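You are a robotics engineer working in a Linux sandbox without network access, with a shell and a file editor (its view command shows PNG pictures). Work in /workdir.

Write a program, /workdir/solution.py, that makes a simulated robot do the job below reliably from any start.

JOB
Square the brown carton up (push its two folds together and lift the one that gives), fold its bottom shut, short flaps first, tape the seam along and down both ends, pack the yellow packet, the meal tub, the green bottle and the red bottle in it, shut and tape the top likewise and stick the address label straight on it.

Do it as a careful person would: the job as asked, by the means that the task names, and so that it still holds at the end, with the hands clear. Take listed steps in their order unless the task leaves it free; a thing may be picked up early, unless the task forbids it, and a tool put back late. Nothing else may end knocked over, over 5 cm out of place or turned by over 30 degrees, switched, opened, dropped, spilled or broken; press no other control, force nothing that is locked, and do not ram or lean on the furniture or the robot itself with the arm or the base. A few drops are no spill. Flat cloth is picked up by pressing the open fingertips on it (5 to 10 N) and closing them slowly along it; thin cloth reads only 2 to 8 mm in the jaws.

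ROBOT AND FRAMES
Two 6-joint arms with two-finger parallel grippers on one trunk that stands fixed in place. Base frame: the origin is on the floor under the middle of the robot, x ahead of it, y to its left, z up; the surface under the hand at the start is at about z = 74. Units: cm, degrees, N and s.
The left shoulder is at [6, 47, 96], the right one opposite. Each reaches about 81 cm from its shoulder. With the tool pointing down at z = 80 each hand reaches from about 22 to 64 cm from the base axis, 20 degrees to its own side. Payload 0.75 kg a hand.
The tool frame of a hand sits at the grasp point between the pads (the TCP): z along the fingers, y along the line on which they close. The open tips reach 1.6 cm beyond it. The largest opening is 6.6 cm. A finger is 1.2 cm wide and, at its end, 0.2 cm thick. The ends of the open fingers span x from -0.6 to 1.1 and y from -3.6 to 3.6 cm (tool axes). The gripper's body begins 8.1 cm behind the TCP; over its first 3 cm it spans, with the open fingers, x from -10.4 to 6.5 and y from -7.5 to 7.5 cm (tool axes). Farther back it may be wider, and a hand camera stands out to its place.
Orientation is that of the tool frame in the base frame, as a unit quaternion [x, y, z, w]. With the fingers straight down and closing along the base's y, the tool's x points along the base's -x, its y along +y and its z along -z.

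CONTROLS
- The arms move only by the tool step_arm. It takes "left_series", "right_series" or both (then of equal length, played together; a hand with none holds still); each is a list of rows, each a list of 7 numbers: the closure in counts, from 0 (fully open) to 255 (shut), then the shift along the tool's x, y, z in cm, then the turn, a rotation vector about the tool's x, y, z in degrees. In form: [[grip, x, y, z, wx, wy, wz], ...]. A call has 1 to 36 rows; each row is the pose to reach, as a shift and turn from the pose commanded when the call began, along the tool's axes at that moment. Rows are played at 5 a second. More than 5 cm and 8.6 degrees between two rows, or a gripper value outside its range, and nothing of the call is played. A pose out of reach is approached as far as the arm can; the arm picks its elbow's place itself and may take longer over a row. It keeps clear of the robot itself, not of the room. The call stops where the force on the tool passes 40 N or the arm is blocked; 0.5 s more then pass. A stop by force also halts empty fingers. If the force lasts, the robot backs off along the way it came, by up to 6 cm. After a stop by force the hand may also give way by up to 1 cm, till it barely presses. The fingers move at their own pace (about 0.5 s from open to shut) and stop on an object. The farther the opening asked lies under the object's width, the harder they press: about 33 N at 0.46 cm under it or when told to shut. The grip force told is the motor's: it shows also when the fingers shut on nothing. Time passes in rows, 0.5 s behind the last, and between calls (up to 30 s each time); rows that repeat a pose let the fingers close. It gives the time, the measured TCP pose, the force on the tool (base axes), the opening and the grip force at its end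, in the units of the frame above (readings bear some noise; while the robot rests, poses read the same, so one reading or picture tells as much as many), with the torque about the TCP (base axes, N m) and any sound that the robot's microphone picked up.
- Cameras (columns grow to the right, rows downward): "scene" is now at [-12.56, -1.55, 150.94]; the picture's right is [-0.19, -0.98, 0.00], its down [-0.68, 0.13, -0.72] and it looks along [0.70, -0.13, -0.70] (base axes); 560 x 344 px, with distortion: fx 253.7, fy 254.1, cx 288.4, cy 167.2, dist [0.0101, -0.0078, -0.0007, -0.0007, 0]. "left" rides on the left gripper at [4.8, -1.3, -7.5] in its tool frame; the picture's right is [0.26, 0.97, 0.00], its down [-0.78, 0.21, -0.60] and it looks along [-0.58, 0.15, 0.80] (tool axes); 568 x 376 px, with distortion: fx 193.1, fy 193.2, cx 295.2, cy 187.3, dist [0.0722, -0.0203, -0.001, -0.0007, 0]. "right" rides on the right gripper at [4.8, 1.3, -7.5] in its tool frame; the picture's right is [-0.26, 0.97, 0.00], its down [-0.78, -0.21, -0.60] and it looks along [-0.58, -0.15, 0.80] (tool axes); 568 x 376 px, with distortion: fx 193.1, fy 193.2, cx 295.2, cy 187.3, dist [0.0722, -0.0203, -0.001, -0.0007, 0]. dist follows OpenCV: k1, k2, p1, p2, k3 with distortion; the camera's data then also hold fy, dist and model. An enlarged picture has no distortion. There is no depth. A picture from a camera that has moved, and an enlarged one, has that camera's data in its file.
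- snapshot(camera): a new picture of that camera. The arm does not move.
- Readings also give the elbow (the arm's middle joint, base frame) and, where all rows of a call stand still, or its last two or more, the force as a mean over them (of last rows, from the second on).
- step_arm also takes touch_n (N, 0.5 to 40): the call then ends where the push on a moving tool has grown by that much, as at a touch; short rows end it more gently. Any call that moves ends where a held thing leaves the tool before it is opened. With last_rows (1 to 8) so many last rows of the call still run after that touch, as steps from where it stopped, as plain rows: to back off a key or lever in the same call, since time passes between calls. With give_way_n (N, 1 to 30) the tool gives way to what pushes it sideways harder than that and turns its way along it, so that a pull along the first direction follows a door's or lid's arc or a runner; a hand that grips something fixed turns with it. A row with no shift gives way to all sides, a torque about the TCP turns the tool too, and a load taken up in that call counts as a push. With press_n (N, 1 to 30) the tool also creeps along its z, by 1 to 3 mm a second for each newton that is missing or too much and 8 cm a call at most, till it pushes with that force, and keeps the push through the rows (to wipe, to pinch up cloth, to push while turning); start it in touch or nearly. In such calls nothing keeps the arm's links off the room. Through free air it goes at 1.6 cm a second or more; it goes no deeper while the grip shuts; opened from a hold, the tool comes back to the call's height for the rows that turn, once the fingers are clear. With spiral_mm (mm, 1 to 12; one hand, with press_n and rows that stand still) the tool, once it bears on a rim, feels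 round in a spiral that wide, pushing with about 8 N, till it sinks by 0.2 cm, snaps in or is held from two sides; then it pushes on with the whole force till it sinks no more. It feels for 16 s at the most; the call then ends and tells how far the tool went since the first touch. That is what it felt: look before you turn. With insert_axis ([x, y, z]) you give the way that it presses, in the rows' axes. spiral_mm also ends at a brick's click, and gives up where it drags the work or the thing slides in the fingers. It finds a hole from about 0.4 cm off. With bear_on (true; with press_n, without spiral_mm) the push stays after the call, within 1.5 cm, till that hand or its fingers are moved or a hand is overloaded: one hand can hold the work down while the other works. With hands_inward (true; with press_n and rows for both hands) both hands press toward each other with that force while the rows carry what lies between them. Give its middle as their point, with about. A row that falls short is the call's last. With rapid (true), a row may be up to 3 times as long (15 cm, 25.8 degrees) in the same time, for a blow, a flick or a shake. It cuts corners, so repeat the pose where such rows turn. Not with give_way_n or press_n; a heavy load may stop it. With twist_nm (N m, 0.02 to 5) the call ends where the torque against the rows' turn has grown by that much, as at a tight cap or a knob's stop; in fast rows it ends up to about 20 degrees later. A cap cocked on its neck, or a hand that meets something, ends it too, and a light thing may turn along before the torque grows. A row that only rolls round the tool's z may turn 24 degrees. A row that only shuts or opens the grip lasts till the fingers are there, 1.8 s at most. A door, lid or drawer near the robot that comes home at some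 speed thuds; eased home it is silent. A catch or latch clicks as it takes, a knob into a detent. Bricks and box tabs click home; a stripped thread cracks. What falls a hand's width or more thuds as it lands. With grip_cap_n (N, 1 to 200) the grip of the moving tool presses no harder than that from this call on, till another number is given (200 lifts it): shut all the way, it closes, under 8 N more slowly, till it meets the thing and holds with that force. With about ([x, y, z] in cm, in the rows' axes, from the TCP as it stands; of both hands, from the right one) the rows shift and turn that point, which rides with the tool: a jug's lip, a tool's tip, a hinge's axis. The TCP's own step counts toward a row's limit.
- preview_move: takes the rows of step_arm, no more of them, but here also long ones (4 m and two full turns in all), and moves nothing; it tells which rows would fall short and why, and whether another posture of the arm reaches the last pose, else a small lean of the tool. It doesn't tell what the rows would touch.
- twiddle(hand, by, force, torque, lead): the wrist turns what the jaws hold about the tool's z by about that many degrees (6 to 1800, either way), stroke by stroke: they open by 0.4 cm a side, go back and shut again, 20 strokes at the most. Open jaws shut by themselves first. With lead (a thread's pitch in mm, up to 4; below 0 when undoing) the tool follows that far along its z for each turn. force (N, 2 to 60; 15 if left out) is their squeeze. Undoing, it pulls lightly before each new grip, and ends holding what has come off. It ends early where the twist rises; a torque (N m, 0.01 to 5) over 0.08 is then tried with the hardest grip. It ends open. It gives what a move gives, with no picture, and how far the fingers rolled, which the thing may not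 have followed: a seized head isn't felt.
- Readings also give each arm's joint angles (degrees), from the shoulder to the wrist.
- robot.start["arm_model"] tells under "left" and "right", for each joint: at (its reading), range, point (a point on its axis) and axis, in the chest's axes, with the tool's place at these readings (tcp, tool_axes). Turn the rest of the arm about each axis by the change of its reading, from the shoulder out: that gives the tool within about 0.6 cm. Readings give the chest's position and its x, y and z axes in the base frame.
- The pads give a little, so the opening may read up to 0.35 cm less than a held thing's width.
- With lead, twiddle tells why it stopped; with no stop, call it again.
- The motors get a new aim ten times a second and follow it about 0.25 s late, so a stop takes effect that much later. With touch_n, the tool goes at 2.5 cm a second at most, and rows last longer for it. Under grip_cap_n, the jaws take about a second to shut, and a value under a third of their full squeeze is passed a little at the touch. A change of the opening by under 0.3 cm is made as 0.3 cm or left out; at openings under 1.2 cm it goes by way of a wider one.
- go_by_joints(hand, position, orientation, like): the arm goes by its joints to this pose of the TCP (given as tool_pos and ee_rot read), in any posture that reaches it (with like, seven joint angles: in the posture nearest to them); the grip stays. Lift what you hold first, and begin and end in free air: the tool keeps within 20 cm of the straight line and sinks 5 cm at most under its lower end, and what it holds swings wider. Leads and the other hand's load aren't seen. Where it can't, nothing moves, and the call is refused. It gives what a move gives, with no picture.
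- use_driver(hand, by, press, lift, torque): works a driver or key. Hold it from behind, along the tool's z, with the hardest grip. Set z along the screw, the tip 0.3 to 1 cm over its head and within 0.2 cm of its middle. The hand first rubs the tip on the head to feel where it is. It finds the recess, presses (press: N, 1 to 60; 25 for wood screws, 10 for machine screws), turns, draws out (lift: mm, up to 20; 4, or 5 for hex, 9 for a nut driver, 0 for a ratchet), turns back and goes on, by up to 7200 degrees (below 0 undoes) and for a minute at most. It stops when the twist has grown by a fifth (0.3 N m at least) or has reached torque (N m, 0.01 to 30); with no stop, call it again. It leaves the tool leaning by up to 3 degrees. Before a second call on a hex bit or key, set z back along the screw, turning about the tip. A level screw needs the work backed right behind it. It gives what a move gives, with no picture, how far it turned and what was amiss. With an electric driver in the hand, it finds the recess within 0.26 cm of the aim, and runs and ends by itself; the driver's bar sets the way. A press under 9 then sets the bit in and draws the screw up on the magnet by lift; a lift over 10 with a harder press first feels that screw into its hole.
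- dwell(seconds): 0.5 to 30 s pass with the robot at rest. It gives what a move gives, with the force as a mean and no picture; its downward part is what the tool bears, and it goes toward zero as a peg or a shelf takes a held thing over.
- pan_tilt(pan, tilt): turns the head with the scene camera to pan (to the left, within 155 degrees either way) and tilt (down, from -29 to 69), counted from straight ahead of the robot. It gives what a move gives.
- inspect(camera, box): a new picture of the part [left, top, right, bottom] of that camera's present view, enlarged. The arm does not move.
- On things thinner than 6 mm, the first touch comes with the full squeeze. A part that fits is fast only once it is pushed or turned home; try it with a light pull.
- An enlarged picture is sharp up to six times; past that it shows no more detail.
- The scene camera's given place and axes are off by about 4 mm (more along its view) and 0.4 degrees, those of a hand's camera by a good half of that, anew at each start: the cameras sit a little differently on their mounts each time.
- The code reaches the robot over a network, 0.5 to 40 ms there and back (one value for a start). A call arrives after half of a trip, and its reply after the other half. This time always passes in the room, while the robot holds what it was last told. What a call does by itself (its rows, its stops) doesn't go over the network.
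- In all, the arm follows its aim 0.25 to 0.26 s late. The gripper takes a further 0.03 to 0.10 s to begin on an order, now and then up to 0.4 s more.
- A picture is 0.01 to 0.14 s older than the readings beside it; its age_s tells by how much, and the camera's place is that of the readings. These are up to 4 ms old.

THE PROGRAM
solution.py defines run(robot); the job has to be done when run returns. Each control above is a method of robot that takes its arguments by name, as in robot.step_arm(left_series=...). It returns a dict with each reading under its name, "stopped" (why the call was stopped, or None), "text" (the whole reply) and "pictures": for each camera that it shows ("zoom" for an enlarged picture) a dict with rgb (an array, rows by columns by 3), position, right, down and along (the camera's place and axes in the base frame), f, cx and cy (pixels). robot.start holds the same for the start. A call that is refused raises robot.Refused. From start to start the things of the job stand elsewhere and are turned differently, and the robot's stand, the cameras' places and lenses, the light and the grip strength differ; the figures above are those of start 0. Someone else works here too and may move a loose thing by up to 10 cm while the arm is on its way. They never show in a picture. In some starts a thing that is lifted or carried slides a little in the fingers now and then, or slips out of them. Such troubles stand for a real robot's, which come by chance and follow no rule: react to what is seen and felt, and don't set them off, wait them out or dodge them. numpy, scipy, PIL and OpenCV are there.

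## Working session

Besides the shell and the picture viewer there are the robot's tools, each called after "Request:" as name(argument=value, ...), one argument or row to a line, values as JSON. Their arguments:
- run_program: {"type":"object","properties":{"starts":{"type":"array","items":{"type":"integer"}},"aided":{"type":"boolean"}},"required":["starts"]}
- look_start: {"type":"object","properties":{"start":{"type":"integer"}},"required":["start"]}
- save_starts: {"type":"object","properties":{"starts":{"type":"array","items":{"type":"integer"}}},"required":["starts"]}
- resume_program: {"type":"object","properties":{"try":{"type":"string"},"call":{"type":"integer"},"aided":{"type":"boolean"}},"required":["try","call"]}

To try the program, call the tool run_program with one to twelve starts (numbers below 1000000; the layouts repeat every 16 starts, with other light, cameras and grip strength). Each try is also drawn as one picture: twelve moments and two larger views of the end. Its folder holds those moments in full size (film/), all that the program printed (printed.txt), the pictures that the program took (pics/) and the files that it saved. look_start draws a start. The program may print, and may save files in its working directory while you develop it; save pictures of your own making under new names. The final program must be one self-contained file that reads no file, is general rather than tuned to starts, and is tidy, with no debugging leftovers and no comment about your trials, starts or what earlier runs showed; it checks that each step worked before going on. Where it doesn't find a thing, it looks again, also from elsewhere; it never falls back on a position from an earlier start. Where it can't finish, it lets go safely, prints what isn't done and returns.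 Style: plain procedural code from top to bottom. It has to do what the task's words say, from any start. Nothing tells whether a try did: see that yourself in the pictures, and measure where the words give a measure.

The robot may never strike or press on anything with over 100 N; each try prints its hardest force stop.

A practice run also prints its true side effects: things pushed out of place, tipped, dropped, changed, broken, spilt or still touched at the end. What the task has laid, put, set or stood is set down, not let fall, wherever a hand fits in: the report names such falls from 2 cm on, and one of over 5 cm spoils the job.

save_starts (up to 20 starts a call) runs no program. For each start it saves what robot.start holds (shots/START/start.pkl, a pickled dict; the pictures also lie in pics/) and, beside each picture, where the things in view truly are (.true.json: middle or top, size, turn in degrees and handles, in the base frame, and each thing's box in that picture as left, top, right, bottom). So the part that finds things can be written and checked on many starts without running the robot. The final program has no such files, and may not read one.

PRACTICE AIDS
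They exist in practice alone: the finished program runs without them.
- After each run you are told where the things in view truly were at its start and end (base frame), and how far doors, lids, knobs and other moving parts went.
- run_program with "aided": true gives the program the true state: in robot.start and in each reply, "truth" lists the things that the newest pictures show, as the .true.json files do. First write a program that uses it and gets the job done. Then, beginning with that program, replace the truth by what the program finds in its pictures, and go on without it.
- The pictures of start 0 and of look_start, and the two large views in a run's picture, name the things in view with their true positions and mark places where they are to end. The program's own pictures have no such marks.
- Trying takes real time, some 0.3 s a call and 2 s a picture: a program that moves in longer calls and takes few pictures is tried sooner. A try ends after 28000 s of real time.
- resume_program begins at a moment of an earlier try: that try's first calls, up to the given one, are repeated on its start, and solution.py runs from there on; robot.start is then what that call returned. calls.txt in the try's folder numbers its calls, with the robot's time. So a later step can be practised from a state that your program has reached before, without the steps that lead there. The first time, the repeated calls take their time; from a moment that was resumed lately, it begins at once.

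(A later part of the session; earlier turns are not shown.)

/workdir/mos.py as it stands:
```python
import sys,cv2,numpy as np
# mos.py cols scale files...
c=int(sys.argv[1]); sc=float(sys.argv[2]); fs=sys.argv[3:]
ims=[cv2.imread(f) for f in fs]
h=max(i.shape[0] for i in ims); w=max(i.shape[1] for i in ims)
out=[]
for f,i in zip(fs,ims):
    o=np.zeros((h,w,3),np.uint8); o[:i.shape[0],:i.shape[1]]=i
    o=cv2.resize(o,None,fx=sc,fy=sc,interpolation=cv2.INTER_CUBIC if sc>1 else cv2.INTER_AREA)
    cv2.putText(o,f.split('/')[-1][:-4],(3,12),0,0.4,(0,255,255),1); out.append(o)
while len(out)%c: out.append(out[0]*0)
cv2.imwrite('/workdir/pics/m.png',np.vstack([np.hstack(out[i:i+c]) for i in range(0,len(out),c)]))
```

View /workdir/pics/m.png

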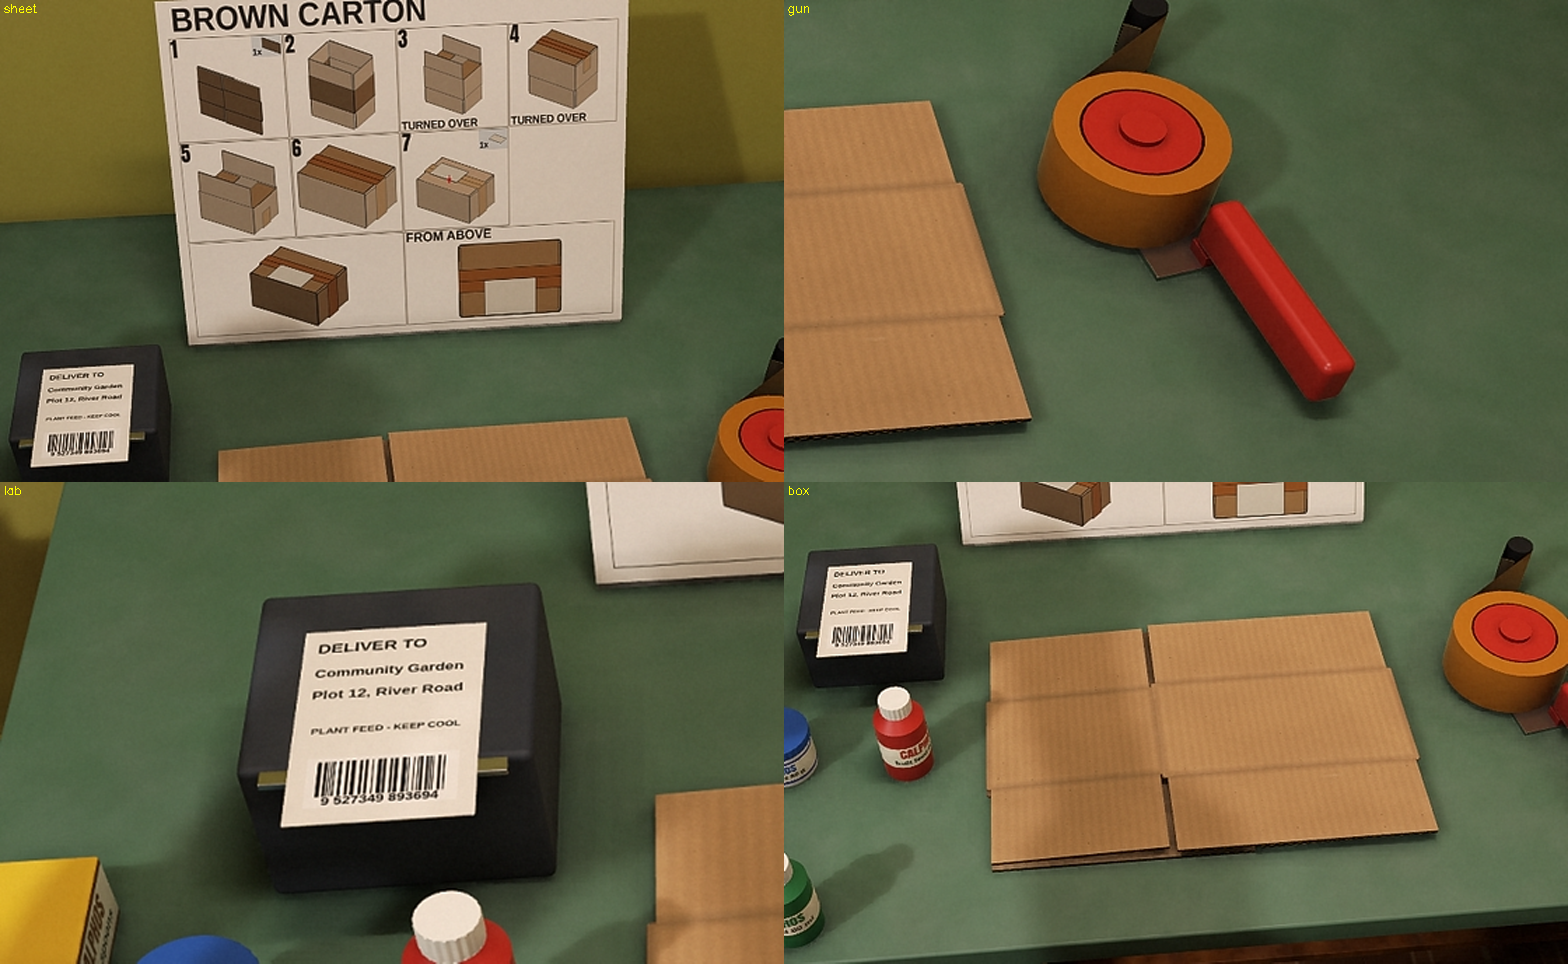

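```bash
cd /workdir; cat > solution.py <<'E'
import numpy as np, cv2, json
from scipy.spatial.transform import Rotation as Ro
def save(n,p): cv2.imwrite(n,p['rgb'][...,::-1])
def zoom(robot,cam,P,w,n):
    p=robot.snapshot(camera=cam)['pictures'][cam]
    d=np.array(P)-p['position']
    u,v=p['cx']+p['f']*d@p['right']/(d@p['along']),p['cy']+p['f']*d@p['down']/(d@p['along'])
    w=w*p['f']/(d@p['along'])
    r=robot.inspect(camera=cam,box=[max(0,int(u-w)),max(0,int(v-w*.64)),min(560,int(u+w)),min(344,int(v+w*.64))])
    save(n+'.png',r['pictures']['zoom'])
    return r
def q(z,x):
    z=np.array(z,float); z/=np.linalg.norm(z); x=np.array(x,float); x-=z*(x@z); x/=np.linalg.norm(x)
    return Ro.from_matrix(np.c_[x,np.cross(z,x),z]).as_quat().tolist()
def run(robot):
    r=robot.go_by_joints(hand='right',position=[25,-68,100],orientation=[0,1,0,0])
    r=robot.pan_tilt(pan=-25,tilt=50)
    r=zoom(robot,'scene',[54,-42,77],18,'g0')
    for e in r['truth']:
        if 'tape' in e['name']: print(e)
    r=robot.go_by_joints(hand='left',position=[55,-8,96],orientation=q([1,0,.3],[0,0,1]))
    save('s0.png',robot.snapshot(camera='left')['pictures']['left'])
    zoom(robot,'left',[76,-11,86],19,'s1')
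    r=robot.go_by_joints(hand='left',position=[30,50,105],orientation=[0,1,0,0])
    for i,(P,z,x) in enumerate([([52,-41,90],[0,0,-1],[1,0,0]),([60,-34,86],[0,-.3,-1],[0,1,0]),([60,-50,86],[0,.3,-1],[0,-1,0]),([66,-41,87],[0,0,-1],[1,0,0])]):
        try:
            r=robot.go_by_joints(hand='right',position=P,orientation=q(z,x))
            zoom(robot,'right',[60,-41,77],11,f'h{i}')
        except robot.Refused as e: print(i,e)
E
```

```text
(no output)
```

Request:
run_program(
  starts=[6],
  aided=true,
)

```text
start 6: the program crashed; ended at 4 s after 5 calls; force stops 0; side effects: none; picture: runs/004_start6/film.png
truly, at the start (base frame, cm): brown carton middle [50.0, -4.0, 74.2], turned -90.0 degrees; yellow packet middle [54.6, 31.7, 75.7], turned -180.0 degrees; brown carton inside top [45.3, -4.0, 81.8], turned -90.0 degrees; meal tub middle [49.8, 24.4, 76.2], turned 177.0 degrees; green bottle middle [33.6, 21.8, 78.2], turned -9.0 degrees; red bottle middle [49.0, 13.8, 78.2], turned 50.0 degrees; address label middle [61.0, 17.0, 81.5], turned -90.0 degrees; brown carton left bottom flap middle [41.3, -0.5, 74.8], turned to 0.0 degrees (shut 90.0, open 0.0); brown carton front bottom flap middle [40.9, -4.0, 74.2], turned to 0.0 degrees (shut 90.0, open 0.0); brown carton back bottom flap middle [40.9, -19.0, 75.1], turned to 0.0 degrees (shut 90.0, open 0.0); brown carton left wall middle [50.0, -0.5, 74.8], turned to 2.0 degrees (shut 90.0, open 0.0); label feeder middle [63.6, 17.0, 77.7], turned -90.0 degrees; brown carton back wall middle [50.0, -19.0, 75.1], turned to 178.0 degrees (shut 90.0, open 0.0); brown carton left top flap middle [58.7, -0.5, 74.8], turned to 0.0 degrees (shut 90.0, open 0.0)
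truly, at the end (base frame, cm): brown carton middle [50.0, -4.0, 74.2], turned -90.0 degrees; yellow packet middle [54.6, 31.7, 75.7], turned -180.0 degrees; brown carton inside top [45.3, -4.0, 81.8], turned -90.0 degrees; meal tub middle [49.8, 24.4, 76.2], turned 177.0 degrees; green bottle middle [33.6, 21.8, 78.2], turned -9.0 degrees; red bottle middle [49.0, 13.8, 78.2], turned 50.0 degrees; address label middle [61.0, 17.0, 81.5], turned -90.0 degrees; brown carton left bottom flap middle [41.3, -0.5, 74.8], turned to 0.0 degrees (shut 90.0, open 0.0); label feeder middle [63.6, 17.0, 77.7], turned -90.0 degrees; brown carton left wall middle [50.0, -0.5, 74.8], turned to 2.0 degrees (shut 90.0, open 0.0); brown carton front bottom flap middle [40.9, -4.0, 74.2], turned to 0.0 degrees (shut 90.0, open 0.0); brown carton left top flap middle [58.7, -0.5, 74.8], turned to 0.0 degrees (shut 90.0, open 0.0)
truly, parts that move: brown carton left bottom flap turns from 90 (shut) to 0 (open) degrees: 0 at the start, 0 to 0 on the way, 0 at the end; brown carton front bottom flap turns from 90 (shut) to 0 (open) degrees: 0 at the start, 0 to 0 on the way, 0 at the end; brown carton back bottom flap turns from 90 (shut) to 0 (open) degrees: 0 at the start, 0 to 0 on the way, 0 at the end; brown carton left wall turns from 90 (shut) to 0 (open) degrees: 2 at the start, 2 to 2 on the way, 2 at the end; brown carton back wall turns from 90 (shut) to 0 (open) degrees: 178 at the start, 178 to 178 on the way, 178 at the end; brown carton left top flap turns from 90 (shut) to 0 (open) degrees: 0 at the start, 0 to 0 on the way, 0 at the end
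Traceback (most recent call last):
  File "solution.py", line 21, in run
    r=robot.go_by_joints(hand='left',position=[55,-8,96],orientation=q([1,0,.3],[0,0,1]))
Refused: it found no way there; nothing moved
```

```bash
mkdir -p /workdir/dev; cd /workdir; cat > dev/kin.py <<'E'
import numpy as np, cv2
from scipy.spatial.transform import Rotation as Ro
SH={'left':np.array([6.,47,96]),'right':np.array([6.,-47,96])}
def unit(v):
    v=np.array(v,float); return v/np.linalg.norm(v)
def frame(z,x=None,y=None):
    z=unit(z)
    if x is None: x=np.cross(y,z)
    x=np.array(x,float); x=unit(x-z*(x@z))
    return np.c_[x,np.cross(z,x),z]
def rot(ax,deg): return Ro.from_rotvec(unit(ax)*np.radians(deg)).as_matrix()
def ik(hand,p,R):
    """list of (margin, joints) for both wrist branches"""
    m=-1 if hand=='left' else 1
    w=np.array(p,float)-19.97*R[:,2]-SH[hand]
    az=np.arctan2(w[1],w[0]); h=np.hypot(w[0],w[1]); d=np.linalg.norm(w)
    a,b=30.58,30.0
    if d>=a+b: return [(-(d-a-b)*5-10,None)]
    up=np.arctan2(h,w[2])-np.arccos((a*a+d*d-b*b)/(2*a*d))
    fo=np.arctan2(h,w[2])+np.arccos((b*b+d*d-a*a)/(2*b*d))
    q2=np.degrees(up)-11.24; q4=np.degrees(fo)-q2
    F=Ro.from_euler('ZY',[az,fo]).as_matrix()
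    M=F.T@R
    out=[]
    for s in (1,-1):
        q6=s*np.arccos(np.clip(M[2,2],-1,1)); q5=np.arctan2(s*M[1,2],s*M[0,2]); q7=np.arctan2(s*M[2,1],-s*M[2,0])
        q=np.array([m*np.degrees(az),q2,0,q4,m*np.degrees(q5),np.degrees(q6),m*np.degrees(q7)])
        mg=min(70-q2,q2+104,178-q4,175-abs(q[4]),126-q[5],q[5]+105,175-abs(q[6]))
        out.append((mg,q))
    return out
E
python3 - <<'E'
import sys; sys.path.insert(0,'dev')
from kin import *
import pickle
np.set_printoptions(precision=1,suppress=True)
s=pickle.load(open('shots/0/start.pkl','rb'))
for h in ('left','right'):
    print(ik(h,s[h+'_tool_pos'],Ro.from_quat(s[h+'_ee_rot']).as_matrix()),s[h+'_joint angles'])
# top-down rectified scene pictures
ims=[]
for k in range(16):
    p=pickle.load(open(f'shots/{k}/start.pkl','rb'))['pictures']['scene']
    X,Y=np.meshgrid(np.arange(100,10,-1/3),np.arange(50,-100,-1/3),indexing='ij')
    d=np.stack([X,Y,X*0+74],-1)-p['position']
    z=d@p['along']; u=p['cx']+p['f']*(d@p['right'])/z; v=p['cy']+p['fy']*(d@p['down'])/z
    im=cv2.remap(p['rgb'],u.astype('f4'),v.astype('f4'),cv2.INTER_CUBIC)[...,::-1].copy()
    for x in range(20,100,10):
        for y in range(-90,50,10): cv2.circle(im,((50-y)*3,(100-x)*3),2 if (x==50 or y==0) else 1,(255,255,255),-1)
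    cv2.putText(im,str(k),(5,20),0,.7,(0,255,255),2)
    ims.append(im); print(k,p['position'],p['f'],p['dist'][:2].tolist())
cv2.imwrite('pics/m.png',np.vstack([np.hstack(ims[i*4:i*4+4]) for i in range(4)]))
E
```

```text
[(np.float64(35.380554368732135), array([40.6,  7.9,  0. , 82.8,  0.1, 90.6, 40.5])), (np.float64(-4.9391474818730785), array([  40.6,    7.9,    0. ,   82.8, -179.9,  -90.6, -139.5]))] [40.6, 7.9, 0.0, 82.8, 0.1, 90.6, 40.4]
[(np.float64(43.721854268508466), array([52.2, 18.1,  0. , 80.6,  0. , 82.3, 51.8])), (np.float64(-4.95166590509632), array([  52.2,   18.1,    0. ,   80.6, -180. ,  -82.3, -128.2]))] [52.2, 18.2, 0.0, 80.6, 0.0, 82.4, 51.8]
0 [-12.6  -1.6 150.9] 253.7 [0.0101, -0.0078]
1 [-13.2   1.  149.9] 241.6 [0.0101, -0.0078]
2 [-13.8  -0.4 149.1] 281.0 [0.0101, -0.0078]
3 [-13.2  -2.  150. ] 254.1 [0.0101, -0.0078]
4 [-11.9  -0.4 151.9] 243.6 [0.0101, -0.0078]
5 [-13.3  -0.8 149.7] 264.9 [0.0101, -0.0078]
6 [-12.1  -0.3 151.6] 223.8 [0.0101, -0.0078]
7 [-12.9   0.5 150.2] 255.3 [0.0101, -0.0078]
8 [-12.5   1.3 150.9] 259.2 [0.0101, -0.0078]
9 [-12.8   1.6 150.7] 274.3 [0.0101, -0.0078]
10 [-12.8   2.4 150.8] 263.5 [0.0101, -0.0078]
11 [-12.9   2.4 150.8] 291.5 [0.0101, -0.0078]
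12 [-12.5   0.8 150.9] 224.5 [0.0101, -0.0078]
13 [-12.5  -0.2 150.9] 280.0 [0.0101, -0.0078]
14 [-13.1   3.1 150.7] 229.5 [0.0101, -0.0078]
15 [-12.6  -0.4 150.7] 231.9 [0.0101, -0.0078]
```

View /workdir/pics/m.png

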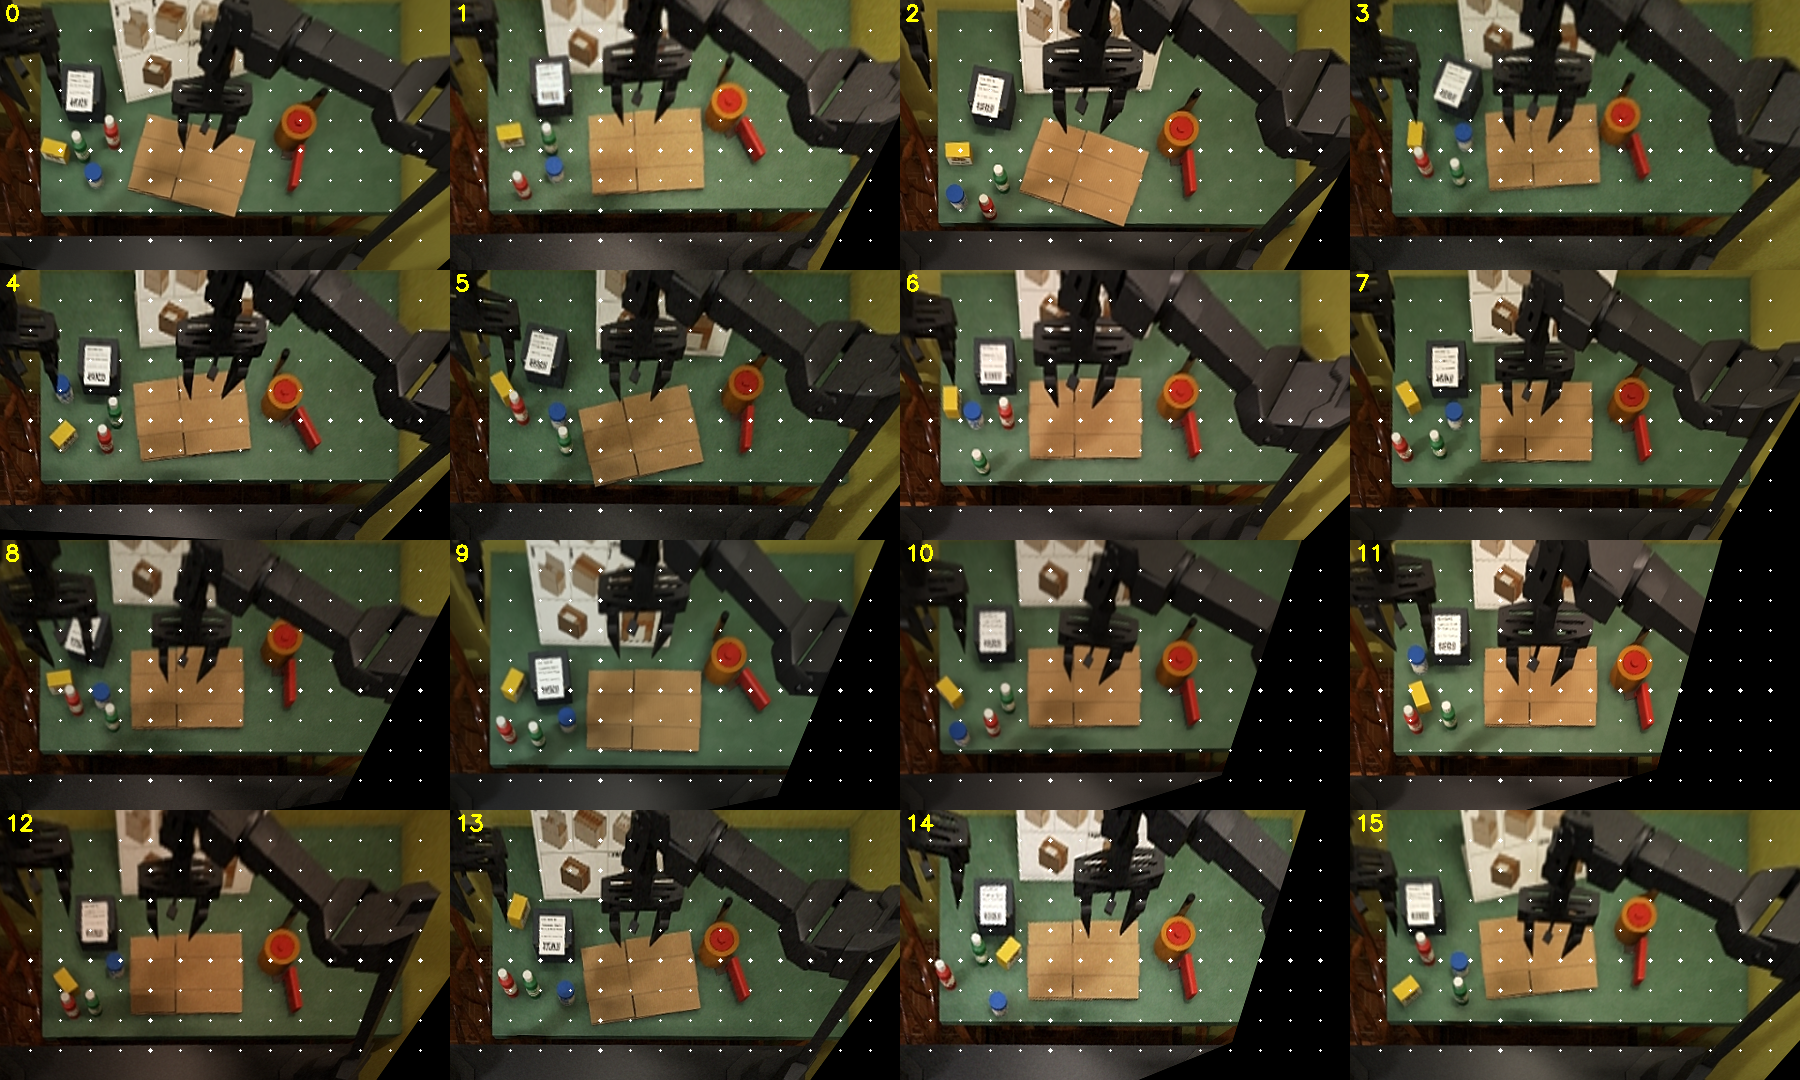

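```bash
cd /workdir; cat dev/kin.py > solution.py; cat >> solution.py <<'E'
def save(n,p): cv2.imwrite(n,p['rgb'][...,::-1])
def zoom(robot,cam,P,w,n):
    p=robot.snapshot(camera=cam)['pictures'][cam]
    d=np.array(P)-p['position']
    u,v=p['cx']+p['f']*d@p['right']/(d@p['along']),p['cy']+p['f']*d@p['down']/(d@p['along'])
    w=w*p['f']/(d@p['along'])
    r=robot.inspect(camera=cam,box=[max(0,int(u-w)),max(0,int(v-w*.62)),min(560,int(u+w)),min(344,int(v+w*.62))])
    save(n+'.png',r['pictures']['zoom'])
    return r
def go(robot,h,P,z,x):
    R=frame(z,x)
    print(h,P,[(round(m),None if q is None else q.round()) for m,q in ik(h,P,R)])
    try:
        r=robot.go_by_joints(hand=h,position=P,orientation=Ro.from_matrix(R).as_quat().tolist())
        print('  ',r[h+'_tool_pos'],r[h+'_joint angles'])
    except robot.Refused as e: print(e)
def run(robot):
    go(robot,'right',[25,-68,100],[0,0,-1],[-1,0,0])
    r=robot.pan_tilt(pan=-20,tilt=45)
    r=zoom(robot,'scene',[54,-42,77],20,'g0')
    zoom(robot,'scene',[79,2,93],12,'s0')
    zoom(robot,'scene',[79,-13,93],12,'s1')
    for i,(P,z,x) in enumerate([([52,-41,88],[0,0,-1],[-1,0,0]),([61,-36,82],[.3,-.6,-1],[0,1,0]),([60,-46,82],[.3,.6,-1],[0,-1,0]),([64,-41,85],[0.3,0,-1],[1,0.3,0]),([52,-35,83],[.3,-.6,-1],[0,1,0])]):
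        go(robot,'right',[50,-42,100],z,x)
        go(robot,'right',P,z,x)
        zoom(robot,'right',[[55,-41,77],[61,-41,77],[61,-41,77],[61,-41,77],[50,-41,77]][i],[18,9,9,9,12][i],f'h{i}')
        go(robot,'right',[50,-42,100],z,x)
    for i,(z,x) in enumerate([([0,1,0],[-.7,0,.7]),([0,1,0],[.7,0,.7]),([0,1,0],[.7,0,-.7])]):
        go(robot,'right',[30,0,108],z,x)
        zoom(robot,'scene',[30,-8,108],18,f'k{i}')
    robot.step_arm(right_series=[[255,0,0,0,0,0,0]]*3)
    zoom(robot,'scene',[30,-8,108],18,f'k3')
E
```

```text
(no output)
```

Request:
run_program(
  starts=[6],
  aided=true,
)

```text
start 6: the program ran to its end; ended at 42 s after 45 calls; force stops 0; side effects: none; picture: runs/005_start6/film.png
truly, at the start (base frame, cm): brown carton middle [50.0, -4.0, 74.2], turned -90.0 degrees; yellow packet middle [54.6, 31.7, 75.7], turned -180.0 degrees; brown carton inside top [45.3, -4.0, 81.8], turned -90.0 degrees; meal tub middle [49.8, 24.4, 76.2], turned 177.0 degrees; green bottle middle [33.6, 21.8, 78.2], turned -9.0 degrees; red bottle middle [49.0, 13.8, 78.2], turned 50.0 degrees; address label middle [61.0, 17.0, 81.5], turned -90.0 degrees; brown carton left bottom flap middle [41.3, -0.5, 74.8], turned to 0.0 degrees (shut 90.0, open 0.0); brown carton front bottom flap middle [40.9, -4.0, 74.2], turned to 0.0 degrees (shut 90.0, open 0.0); brown carton back bottom flap middle [40.9, -19.0, 75.1], turned to 0.0 degrees (shut 90.0, open 0.0); brown carton left wall middle [50.0, -0.5, 74.8], turned to 2.0 degrees (shut 90.0, open 0.0); label feeder middle [63.6, 17.0, 77.7], turned -90.0 degrees; brown carton back wall middle [50.0, -19.0, 75.1], turned to 178.0 degrees (shut 90.0, open 0.0); brown carton left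 top flap middle [58.7, -0.5, 74.8], turned to 0.0 degrees (shut 90.0, open 0.0)
truly, at the end (base frame, cm): brown carton middle [50.0, -4.0, 74.2], turned -90.0 degrees; yellow packet middle [54.6, 31.7, 75.7], turned -180.0 degrees; brown carton inside top [45.3, -4.0, 81.8], turned -90.0 degrees; meal tub middle [49.8, 24.4, 76.2], turned 177.0 degrees; green bottle middle [33.6, 21.8, 78.2], turned -9.0 degrees; red bottle middle [49.0, 13.8, 78.2], turned 50.0 degrees; address label middle [61.0, 17.0, 81.5], turned -90.0 degrees; brown carton left bottom flap middle [41.3, -0.5, 74.8], turned to 0.0 degrees (shut 90.0, open 0.0); brown carton front bottom flap middle [40.9, -4.0, 74.2], turned to 0.0 degrees (shut 90.0, open 0.0); brown carton left wall middle [50.0, -0.5, 74.8], turned to 2.0 degrees (shut 90.0, open 0.0); brown carton back bottom flap middle [40.9, -19.0, 75.1], turned to 0.0 degrees (shut 90.0, open 0.0); label feeder middle [63.6, 17.0, 77.7], turned -90.0 degrees; brown carton right bottom flap middle [41.3, -22.5, 74.4], turned to -0.0 degrees (shut 90.0, open 0.0); brown carton back wall middle [50.0, -19.0, 75.1], turned to 178.0 degrees (shut 90.0, open 0.0); brown carton left top flap middle [58.7, -0.5, 74.8], turned to 0.0 degrees (shut 90.0, open 0.0)
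truly, parts that move: brown carton left bottom flap turns from 90 (shut) to 0 (open) degrees: 0 at the start, 0 to 0 on the way, 0 at the end; brown carton front bottom flap turns from 90 (shut) to 0 (open) degrees: 0 at the start, 0 to 0 on the way, 0 at the end; brown carton back bottom flap turns from 90 (shut) to 0 (open) degrees: 0 at the start, 0 to 0 on the way, 0 at the end; brown carton left wall turns from 90 (shut) to 0 (open) degrees: 2 at the start, 2 to 2 on the way, 2 at the end; brown carton back wall turns from 90 (shut) to 0 (open) degrees: 178 at the start, 178 to 178 on the way, 178 at the end; brown carton left top flap turns from 90 (shut) to 0 (open) degrees: 0 at the start, 0 to 0 on the way, 0 at the end; brown carton back top flap turns from 90 (shut) to 0 (open) degrees: 0 at the start, 0 to 0 on the way, 0 at the end; brown carton front top flap turns from 90 (shut) to 0 (open) degrees: 0 at the start, 0 to 0 on the way, 0 at the end
ight [50, -42, 100] [(60, array([  -7.,    9.,    0.,   97.,   35.,   66., -114.])), (30, array([  -7.,    9.,    0.,   97., -145.,  -66.,   66.]))]
   [49.95, -41.82, 98.73] [-6.9, 10.2, 0.0, 97.2, 34.7, 66.1, -113.6]
right [60, -46, 82] [(28, array([ -10.,   42.,    0.,   80.,   41.,   55., -128.])), (28, array([ -10.,   42.,    0.,   80., -139.,  -55.,   52.]))]
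   [59.5, -45.97, 81.88] [-10.5, 41.4, 0.0, 81.1, 40.7, 55.6, -127.5]
right [50, -42, 100] [(60, array([  -7.,    9.,    0.,   97.,   35.,   66., -114.])), (30, array([  -7.,    9.,    0.,   97., -145.,  -66.,   66.]))]
   [50.19, -42.34, 98.86] [-7.6, 10.4, 0.0, 96.8, 34.9, 66.2, -114.5]
right [50, -42, 100] [(4, array([  7.,   6.,   0.,  95.,  -2.,  62., 171.])), (-3, array([  7.,   6.,   0.,  95., 178., -62.,  -9.]))]
   [49.72, -42.25, 98.38] [7.2, 7.6, 0.0, 96.3, -2.4, 61.7, 170.4]
right [64, -41, 85] [(5, array([  7.,  42.,   0.,  68.,  -2.,  53., 170.])), (-3, array([  7.,  42.,   0.,  68., 178., -53., -10.]))]
   [63.16, -40.75, 83.83] [6.9, 42.2, 0.0, 69.5, -2.4, 53.6, 170.7]
right [50, -42, 100] [(4, array([  7.,   6.,   0.,  95.,  -2.,  62., 171.])), (-3, array([  7.,   6.,   0.,  95., 178., -62.,  -9.]))]
   [50.14, -42.19, 98.77] [7.2, 7.9, 0.0, 95.3, -2.4, 61.8, 170.7]
right [50, -42, 100] [(51, array([ 21.,  13.,   0.,  91., -35.,  75., 124.])), (30, array([ 21.,  13.,   0.,  91., 145., -75., -56.]))]
   [49.6, -42.15, 99.07] [20.7, 13.5, 0.0, 91.9, -34.2, 74.9, 124.6]
right [52, -35, 83] [(31, array([ 28.,  35.,   0.,  90., -39.,  62., 144.])), (34, array([ 28.,  35.,   0.,  90., 141., -62., -36.]))]
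   [51.33, -35.37, 82.3] [28.1, 35.5, 0.0, 91.6, -39.0, 61.9, 143.7]
right [50, -42, 100] [(51, array([ 21.,  13.,   0.,  91., -35.,  75., 124.])), (30, array([ 21.,  13.,   0.,  91., 145., -75., -56.]))]
   [49.8, -41.85, 98.31] [21.2, 15.0, 0.0, 91.5, -35.0, 75.2, 124.9]
right [30, 0, 108] [(53, array([ 48.,  10.,   0., 113., 122.,  51.,   0.])), (-5, array([  48.,   10.,    0.,  113.,  -58.,  -51., -180.]))]
   [30.43, 0.04, 106.46] [47.9, 11.6, 0.0, 113.3, 120.9, 51.5, 0.8]
right [30, 0, 108] [(53, array([ 48.,  10.,   0., 113., 122.,  51.,  90.])), (54, array([ 48.,  10.,   0., 113., -58., -51., -90.]))]
   [30.33, 0.05, 106.47] [48.2, 11.5, 0.0, 113.6, 121.8, 51.2, 89.3]
right [30, 0, 108] [(-5, array([  48.,   10.,    0.,  113.,  122.,   51., -180.])), (54, array([ 48.,  10.,   0., 113., -58., -51.,   0.]))]
   [29.85, 0.14, 107.54] [48.7, 10.3, 0.0, 113.5, -58.2, -50.9, 0.7]
```

```bash
cd /workdir; cd $(ls -d runs/*/ | tail -1); python3 ../../mos.py 3 1.15 g0.png s0.png s1.png h?.png k?.png
```

```text
(no output)
```

View /workdir/pics/m.png

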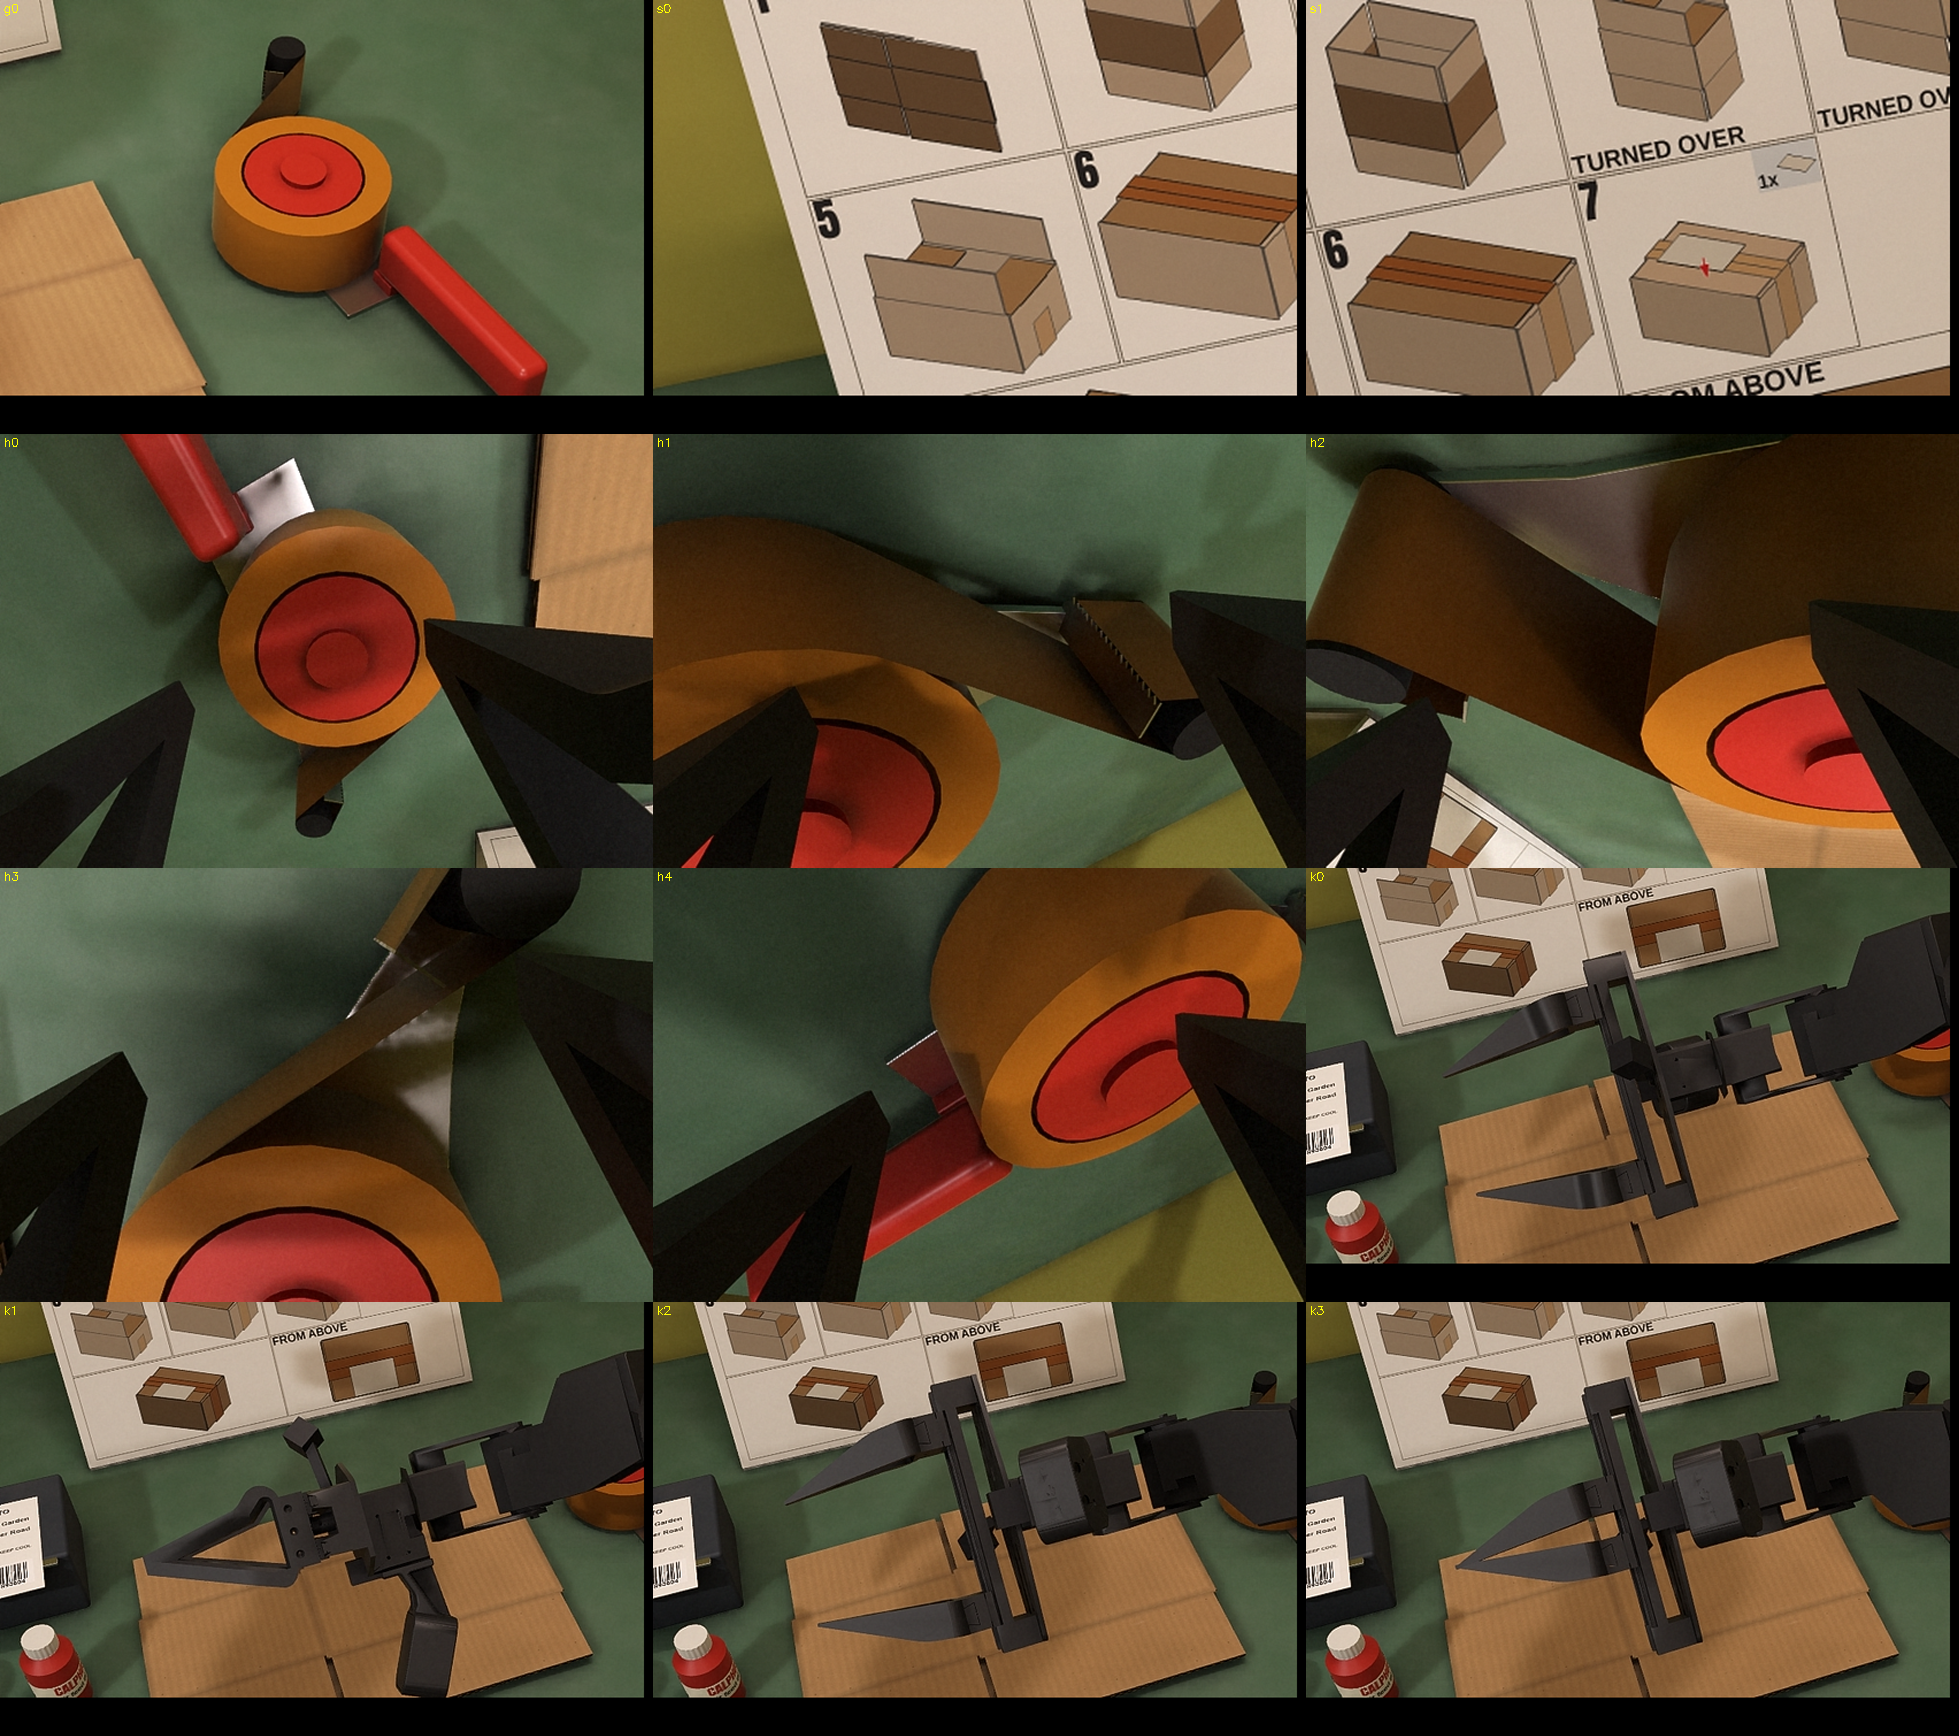

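```bash
cd /workdir; cat > dev/lib0.py <<'E'
import pickle, time
np.set_printoptions(precision=2,suppress=True,linewidth=200)
S={}
LOG=[]
def call(name,**kw):
    r=getattr(ROBOT[0],name)(**kw)
    S['n']=S.get('n',0)+1
    if 'left_tool_pos' in r: S['last']={k:v for k,v in r.items() if k not in('pictures','truth')}
    if r.get('truth'):
        S.setdefault('truth',{}).update({e['name']:dict(e,n=S['n']) for e in r['truth']})
    LOG.append((S['n'],name,kw,{k:v for k,v in r.items() if k!='pictures'}))
    return r
ROBOT=[None]
def mark(name):
    pickle.dump(S,open(f'state_{name}.pkl','wb')); print('MARK',name,S['n'],S['last']['t'])
def meas(h):
    r=S['last']; return np.array(r[h+'_tool_pos']),Ro.from_quat(r[h+'_ee_rot']).as_matrix()
def rv(R): return Ro.from_matrix(R).as_rotvec(degrees=True)
def jump(h,p,R,like=None):
    kw={} if like is None else {'like':[float(x) for x in like]}
    r=call('go_by_joints',hand=h,position=[float(x) for x in p],orientation=Ro.from_matrix(R).as_quat().tolist(),**kw)
    S['cmd'][h]=(np.array(p,float),R); return r
def line(a,b,n):
    d=rv(a[1].T@b[1])
    return [(a[0]+(np.array(b[0])-a[0])*t,a[1]@Ro.from_rotvec(d*t,degrees=True).as_matrix()) for t in np.arange(1,n+1)/n]
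def play(paths,**kw):
    n=max(len(p) for p in paths.values())
    paths={h:list(p)+[p[-1]]*(n-len(p)) for h,p in paths.items()}
    for i in range(0,n,36):
        a={}
        for h,path in paths.items():
            p0,R0=S['cmd'][h]; rows=[]
            for w in path[i:i+36]:
                if len(w)>2: S['grip'][h]=w[2]
                rows.append([float(S['grip'][h])]+(R0.T@(w[0]-p0)).tolist()+rv(R0.T@w[1]).tolist())
            a[h+'_series']=rows
        r=call('step_arm',**a,**kw)
        for h,path in paths.items():
            S['cmd'][h]=meas(h) if r['stopped'] else (np.array(path[i:i+36][-1][0],float),path[i:i+36][-1][1])
        if r['stopped']: print('STOP',S['n'],r['stopped']); break
    return r
def move(v=3.,w=7.,hold=0,**kw):
    """left=[(p,R),...], right=[...] waypoints"""
    way={h:kw.pop(h) for h in('left','right') if h in kw}
    way={h:(x if isinstance(x,list) else [x]) for h,x in way.items()}
    cur={h:S['cmd'][h] for h in way}; paths={h:[] for h in way}
    for k in range(max(len(x) for x in way.values())):
        tg={h:x[min(k,len(x)-1)] for h,x in way.items()}
        tg={h:(np.array(t[0],float),cur[h][1] if t[1] is None else t[1]) for h,t in tg.items()}
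        n=max(max(np.linalg.norm(tg[h][0]-cur[h][0])/v,np.linalg.norm(rv(cur[h][1].T@tg[h][1]))/w) for h in way)
        for h in way: paths[h]+=line(cur[h],tg[h],max(1,int(np.ceil(n))))
        cur=tg
    return play({h:p+[p[-1]]*hold for h,p in paths.items()},**kw)
def grip(n=3,**kw):
    g={h:kw.pop(h) for h in('left','right') if h in kw}
    return play({h:[S['cmd'][h]+(c,)]*n for h,c in g.items()},**kw)
def st(h,tag=''):
    p,R=meas(h); c=S['cmd'][h]; r=S['last']
    print(tag,h[0],S['n'],'p',p,'e',p-c[0],'er',rv(R@c[1].T).round(1),'F',r[h+'_force'],'gap',r[h+'_finger_gap'])
def save(n,p):
    cv2.imwrite(n+'.png',p['rgb'][...,::-1]); pickle.dump(dict(p,last=S['last'],truth=S.get('truth'),n=S['n']),open(n+'.pk','wb'))
def proj(p,P):
    d=np.array(P,float)-p['position']; z=d@p['along']
    x,y=d@p['right']/z,d@p['down']/z
    if 'dist' in p:
        k1,k2,p1,p2,_=p['dist']; r2=x*x+y*y; g=1+k1*r2+k2*r2*r2
        x,y=x*g+2*p1*x*y+p2*(r2+2*x*x),y*g+p1*(r2+2*y*y)+2*p2*x*y
    return np.stack([p['cx']+p['f']*x,p['cy']+p.get('fy',p['f'])*y],-1)
def snap(cam,n=None):
    p=call('snapshot',camera=cam)['pictures'][cam]
    if cam=='scene': S['scene']={k:v for k,v in p.items() if k!='rgb'}
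    if n: save(n,p)
    return p
def zoom(P,w,n=None):
    p=S['scene']; u,v=proj(p,P); w=w*p['f']/((np.array(P)-p['position'])@p['along']); h=w*344/560
    u=np.clip(u,w,560-w); v=np.clip(v,h,344-h)
    z=call('inspect',camera='scene',box=[int(u-w),int(v-h),int(u+w),int(v+h)])['pictures']['zoom']
    if n: save(n,z)
    return z
def tr(tag=''):
    o=[]
    for k,e in S['truth'].items():
        if e['n']<S['n']: continue
        k=k.replace('brown carton ','')
        if 'now' in e: o.append(''.join(w[0] for w in k.split()[:2])+'=%d'%e['now'])
        elif k in('brown carton','red tape gun'): o.append(f"{k[-3:]} {e['centre']} y{e['yaw']:.0f} t{e['tilt']}")
    print(tag,S['n'],' '.join(sorted(o)))
def run(robot):
    ROBOT[0]=robot
    if STATE: S.update(pickle.loads(STATE))
    else:
        r=robot.start; S['last']={k:v for k,v in r.items() if k not in('pictures','truth')}
        S['cmd']={h:meas(h) for h in SH}; S['grip']={h:0 for h in SH}; S['n']=0
        S['truth']={e['name']:dict(e,n=0) for e in r.get('truth',[])}
    t=time.time()
    try: main()
    finally:
        pickle.dump(LOG,open('log.pkl','wb')); print('real',round(time.time()-t))
E
cat > mk.py <<'E'
# mk.py exp.py [state.pkl] : builds an experiment into solution.py
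import sys
src=open('dev/kin.py').read()+open('dev/lib0.py').read()
fs=[a for a in sys.argv[1:] if a.endswith('.py')]; st=[a for a in sys.argv[1:] if a.endswith('.pkl')]
src+='STATE=%r\n'%(open(st[0],'rb').read() if st else None)
for f in fs: src+=open(f).read()
open('solution.py','w').write(src)
E
cat > dev/e1.py <<'E'
def main():
    D=frame([0,0,-1],[-1,0,0])
    jump('right',[40,-60,85],D); st('right')
    r=grip(right=255); print(r['pictures'].keys() if 'pictures' in r else None)
    r=call('preview_move',right_series=[[255,0,0,0,0,0,0],[255,-60,0,0,0,0,0]]); print(r)
    r=move(right=([40,-60,72],D),v=.5,touch_n=4); print(r['text'][:300]); st('right')
    grip(right=255); st('right')
    r=call('preview_move',right_series=[[255,0,0,0,0,0,0],[255,-60,0,0,0,0,0]]); print(r['text'])
    move(right=([40,-60,85],D)); st('right')
    jump('right',[40,-60,85],D); st('right')
    for z in (78,77,76,75,74,73,74,75,76,77,78,79):
        move(right=([40,-60,z],D)); st('right',z)
E
python3 mk.py dev/e1.py
```

```text
(no output)
```

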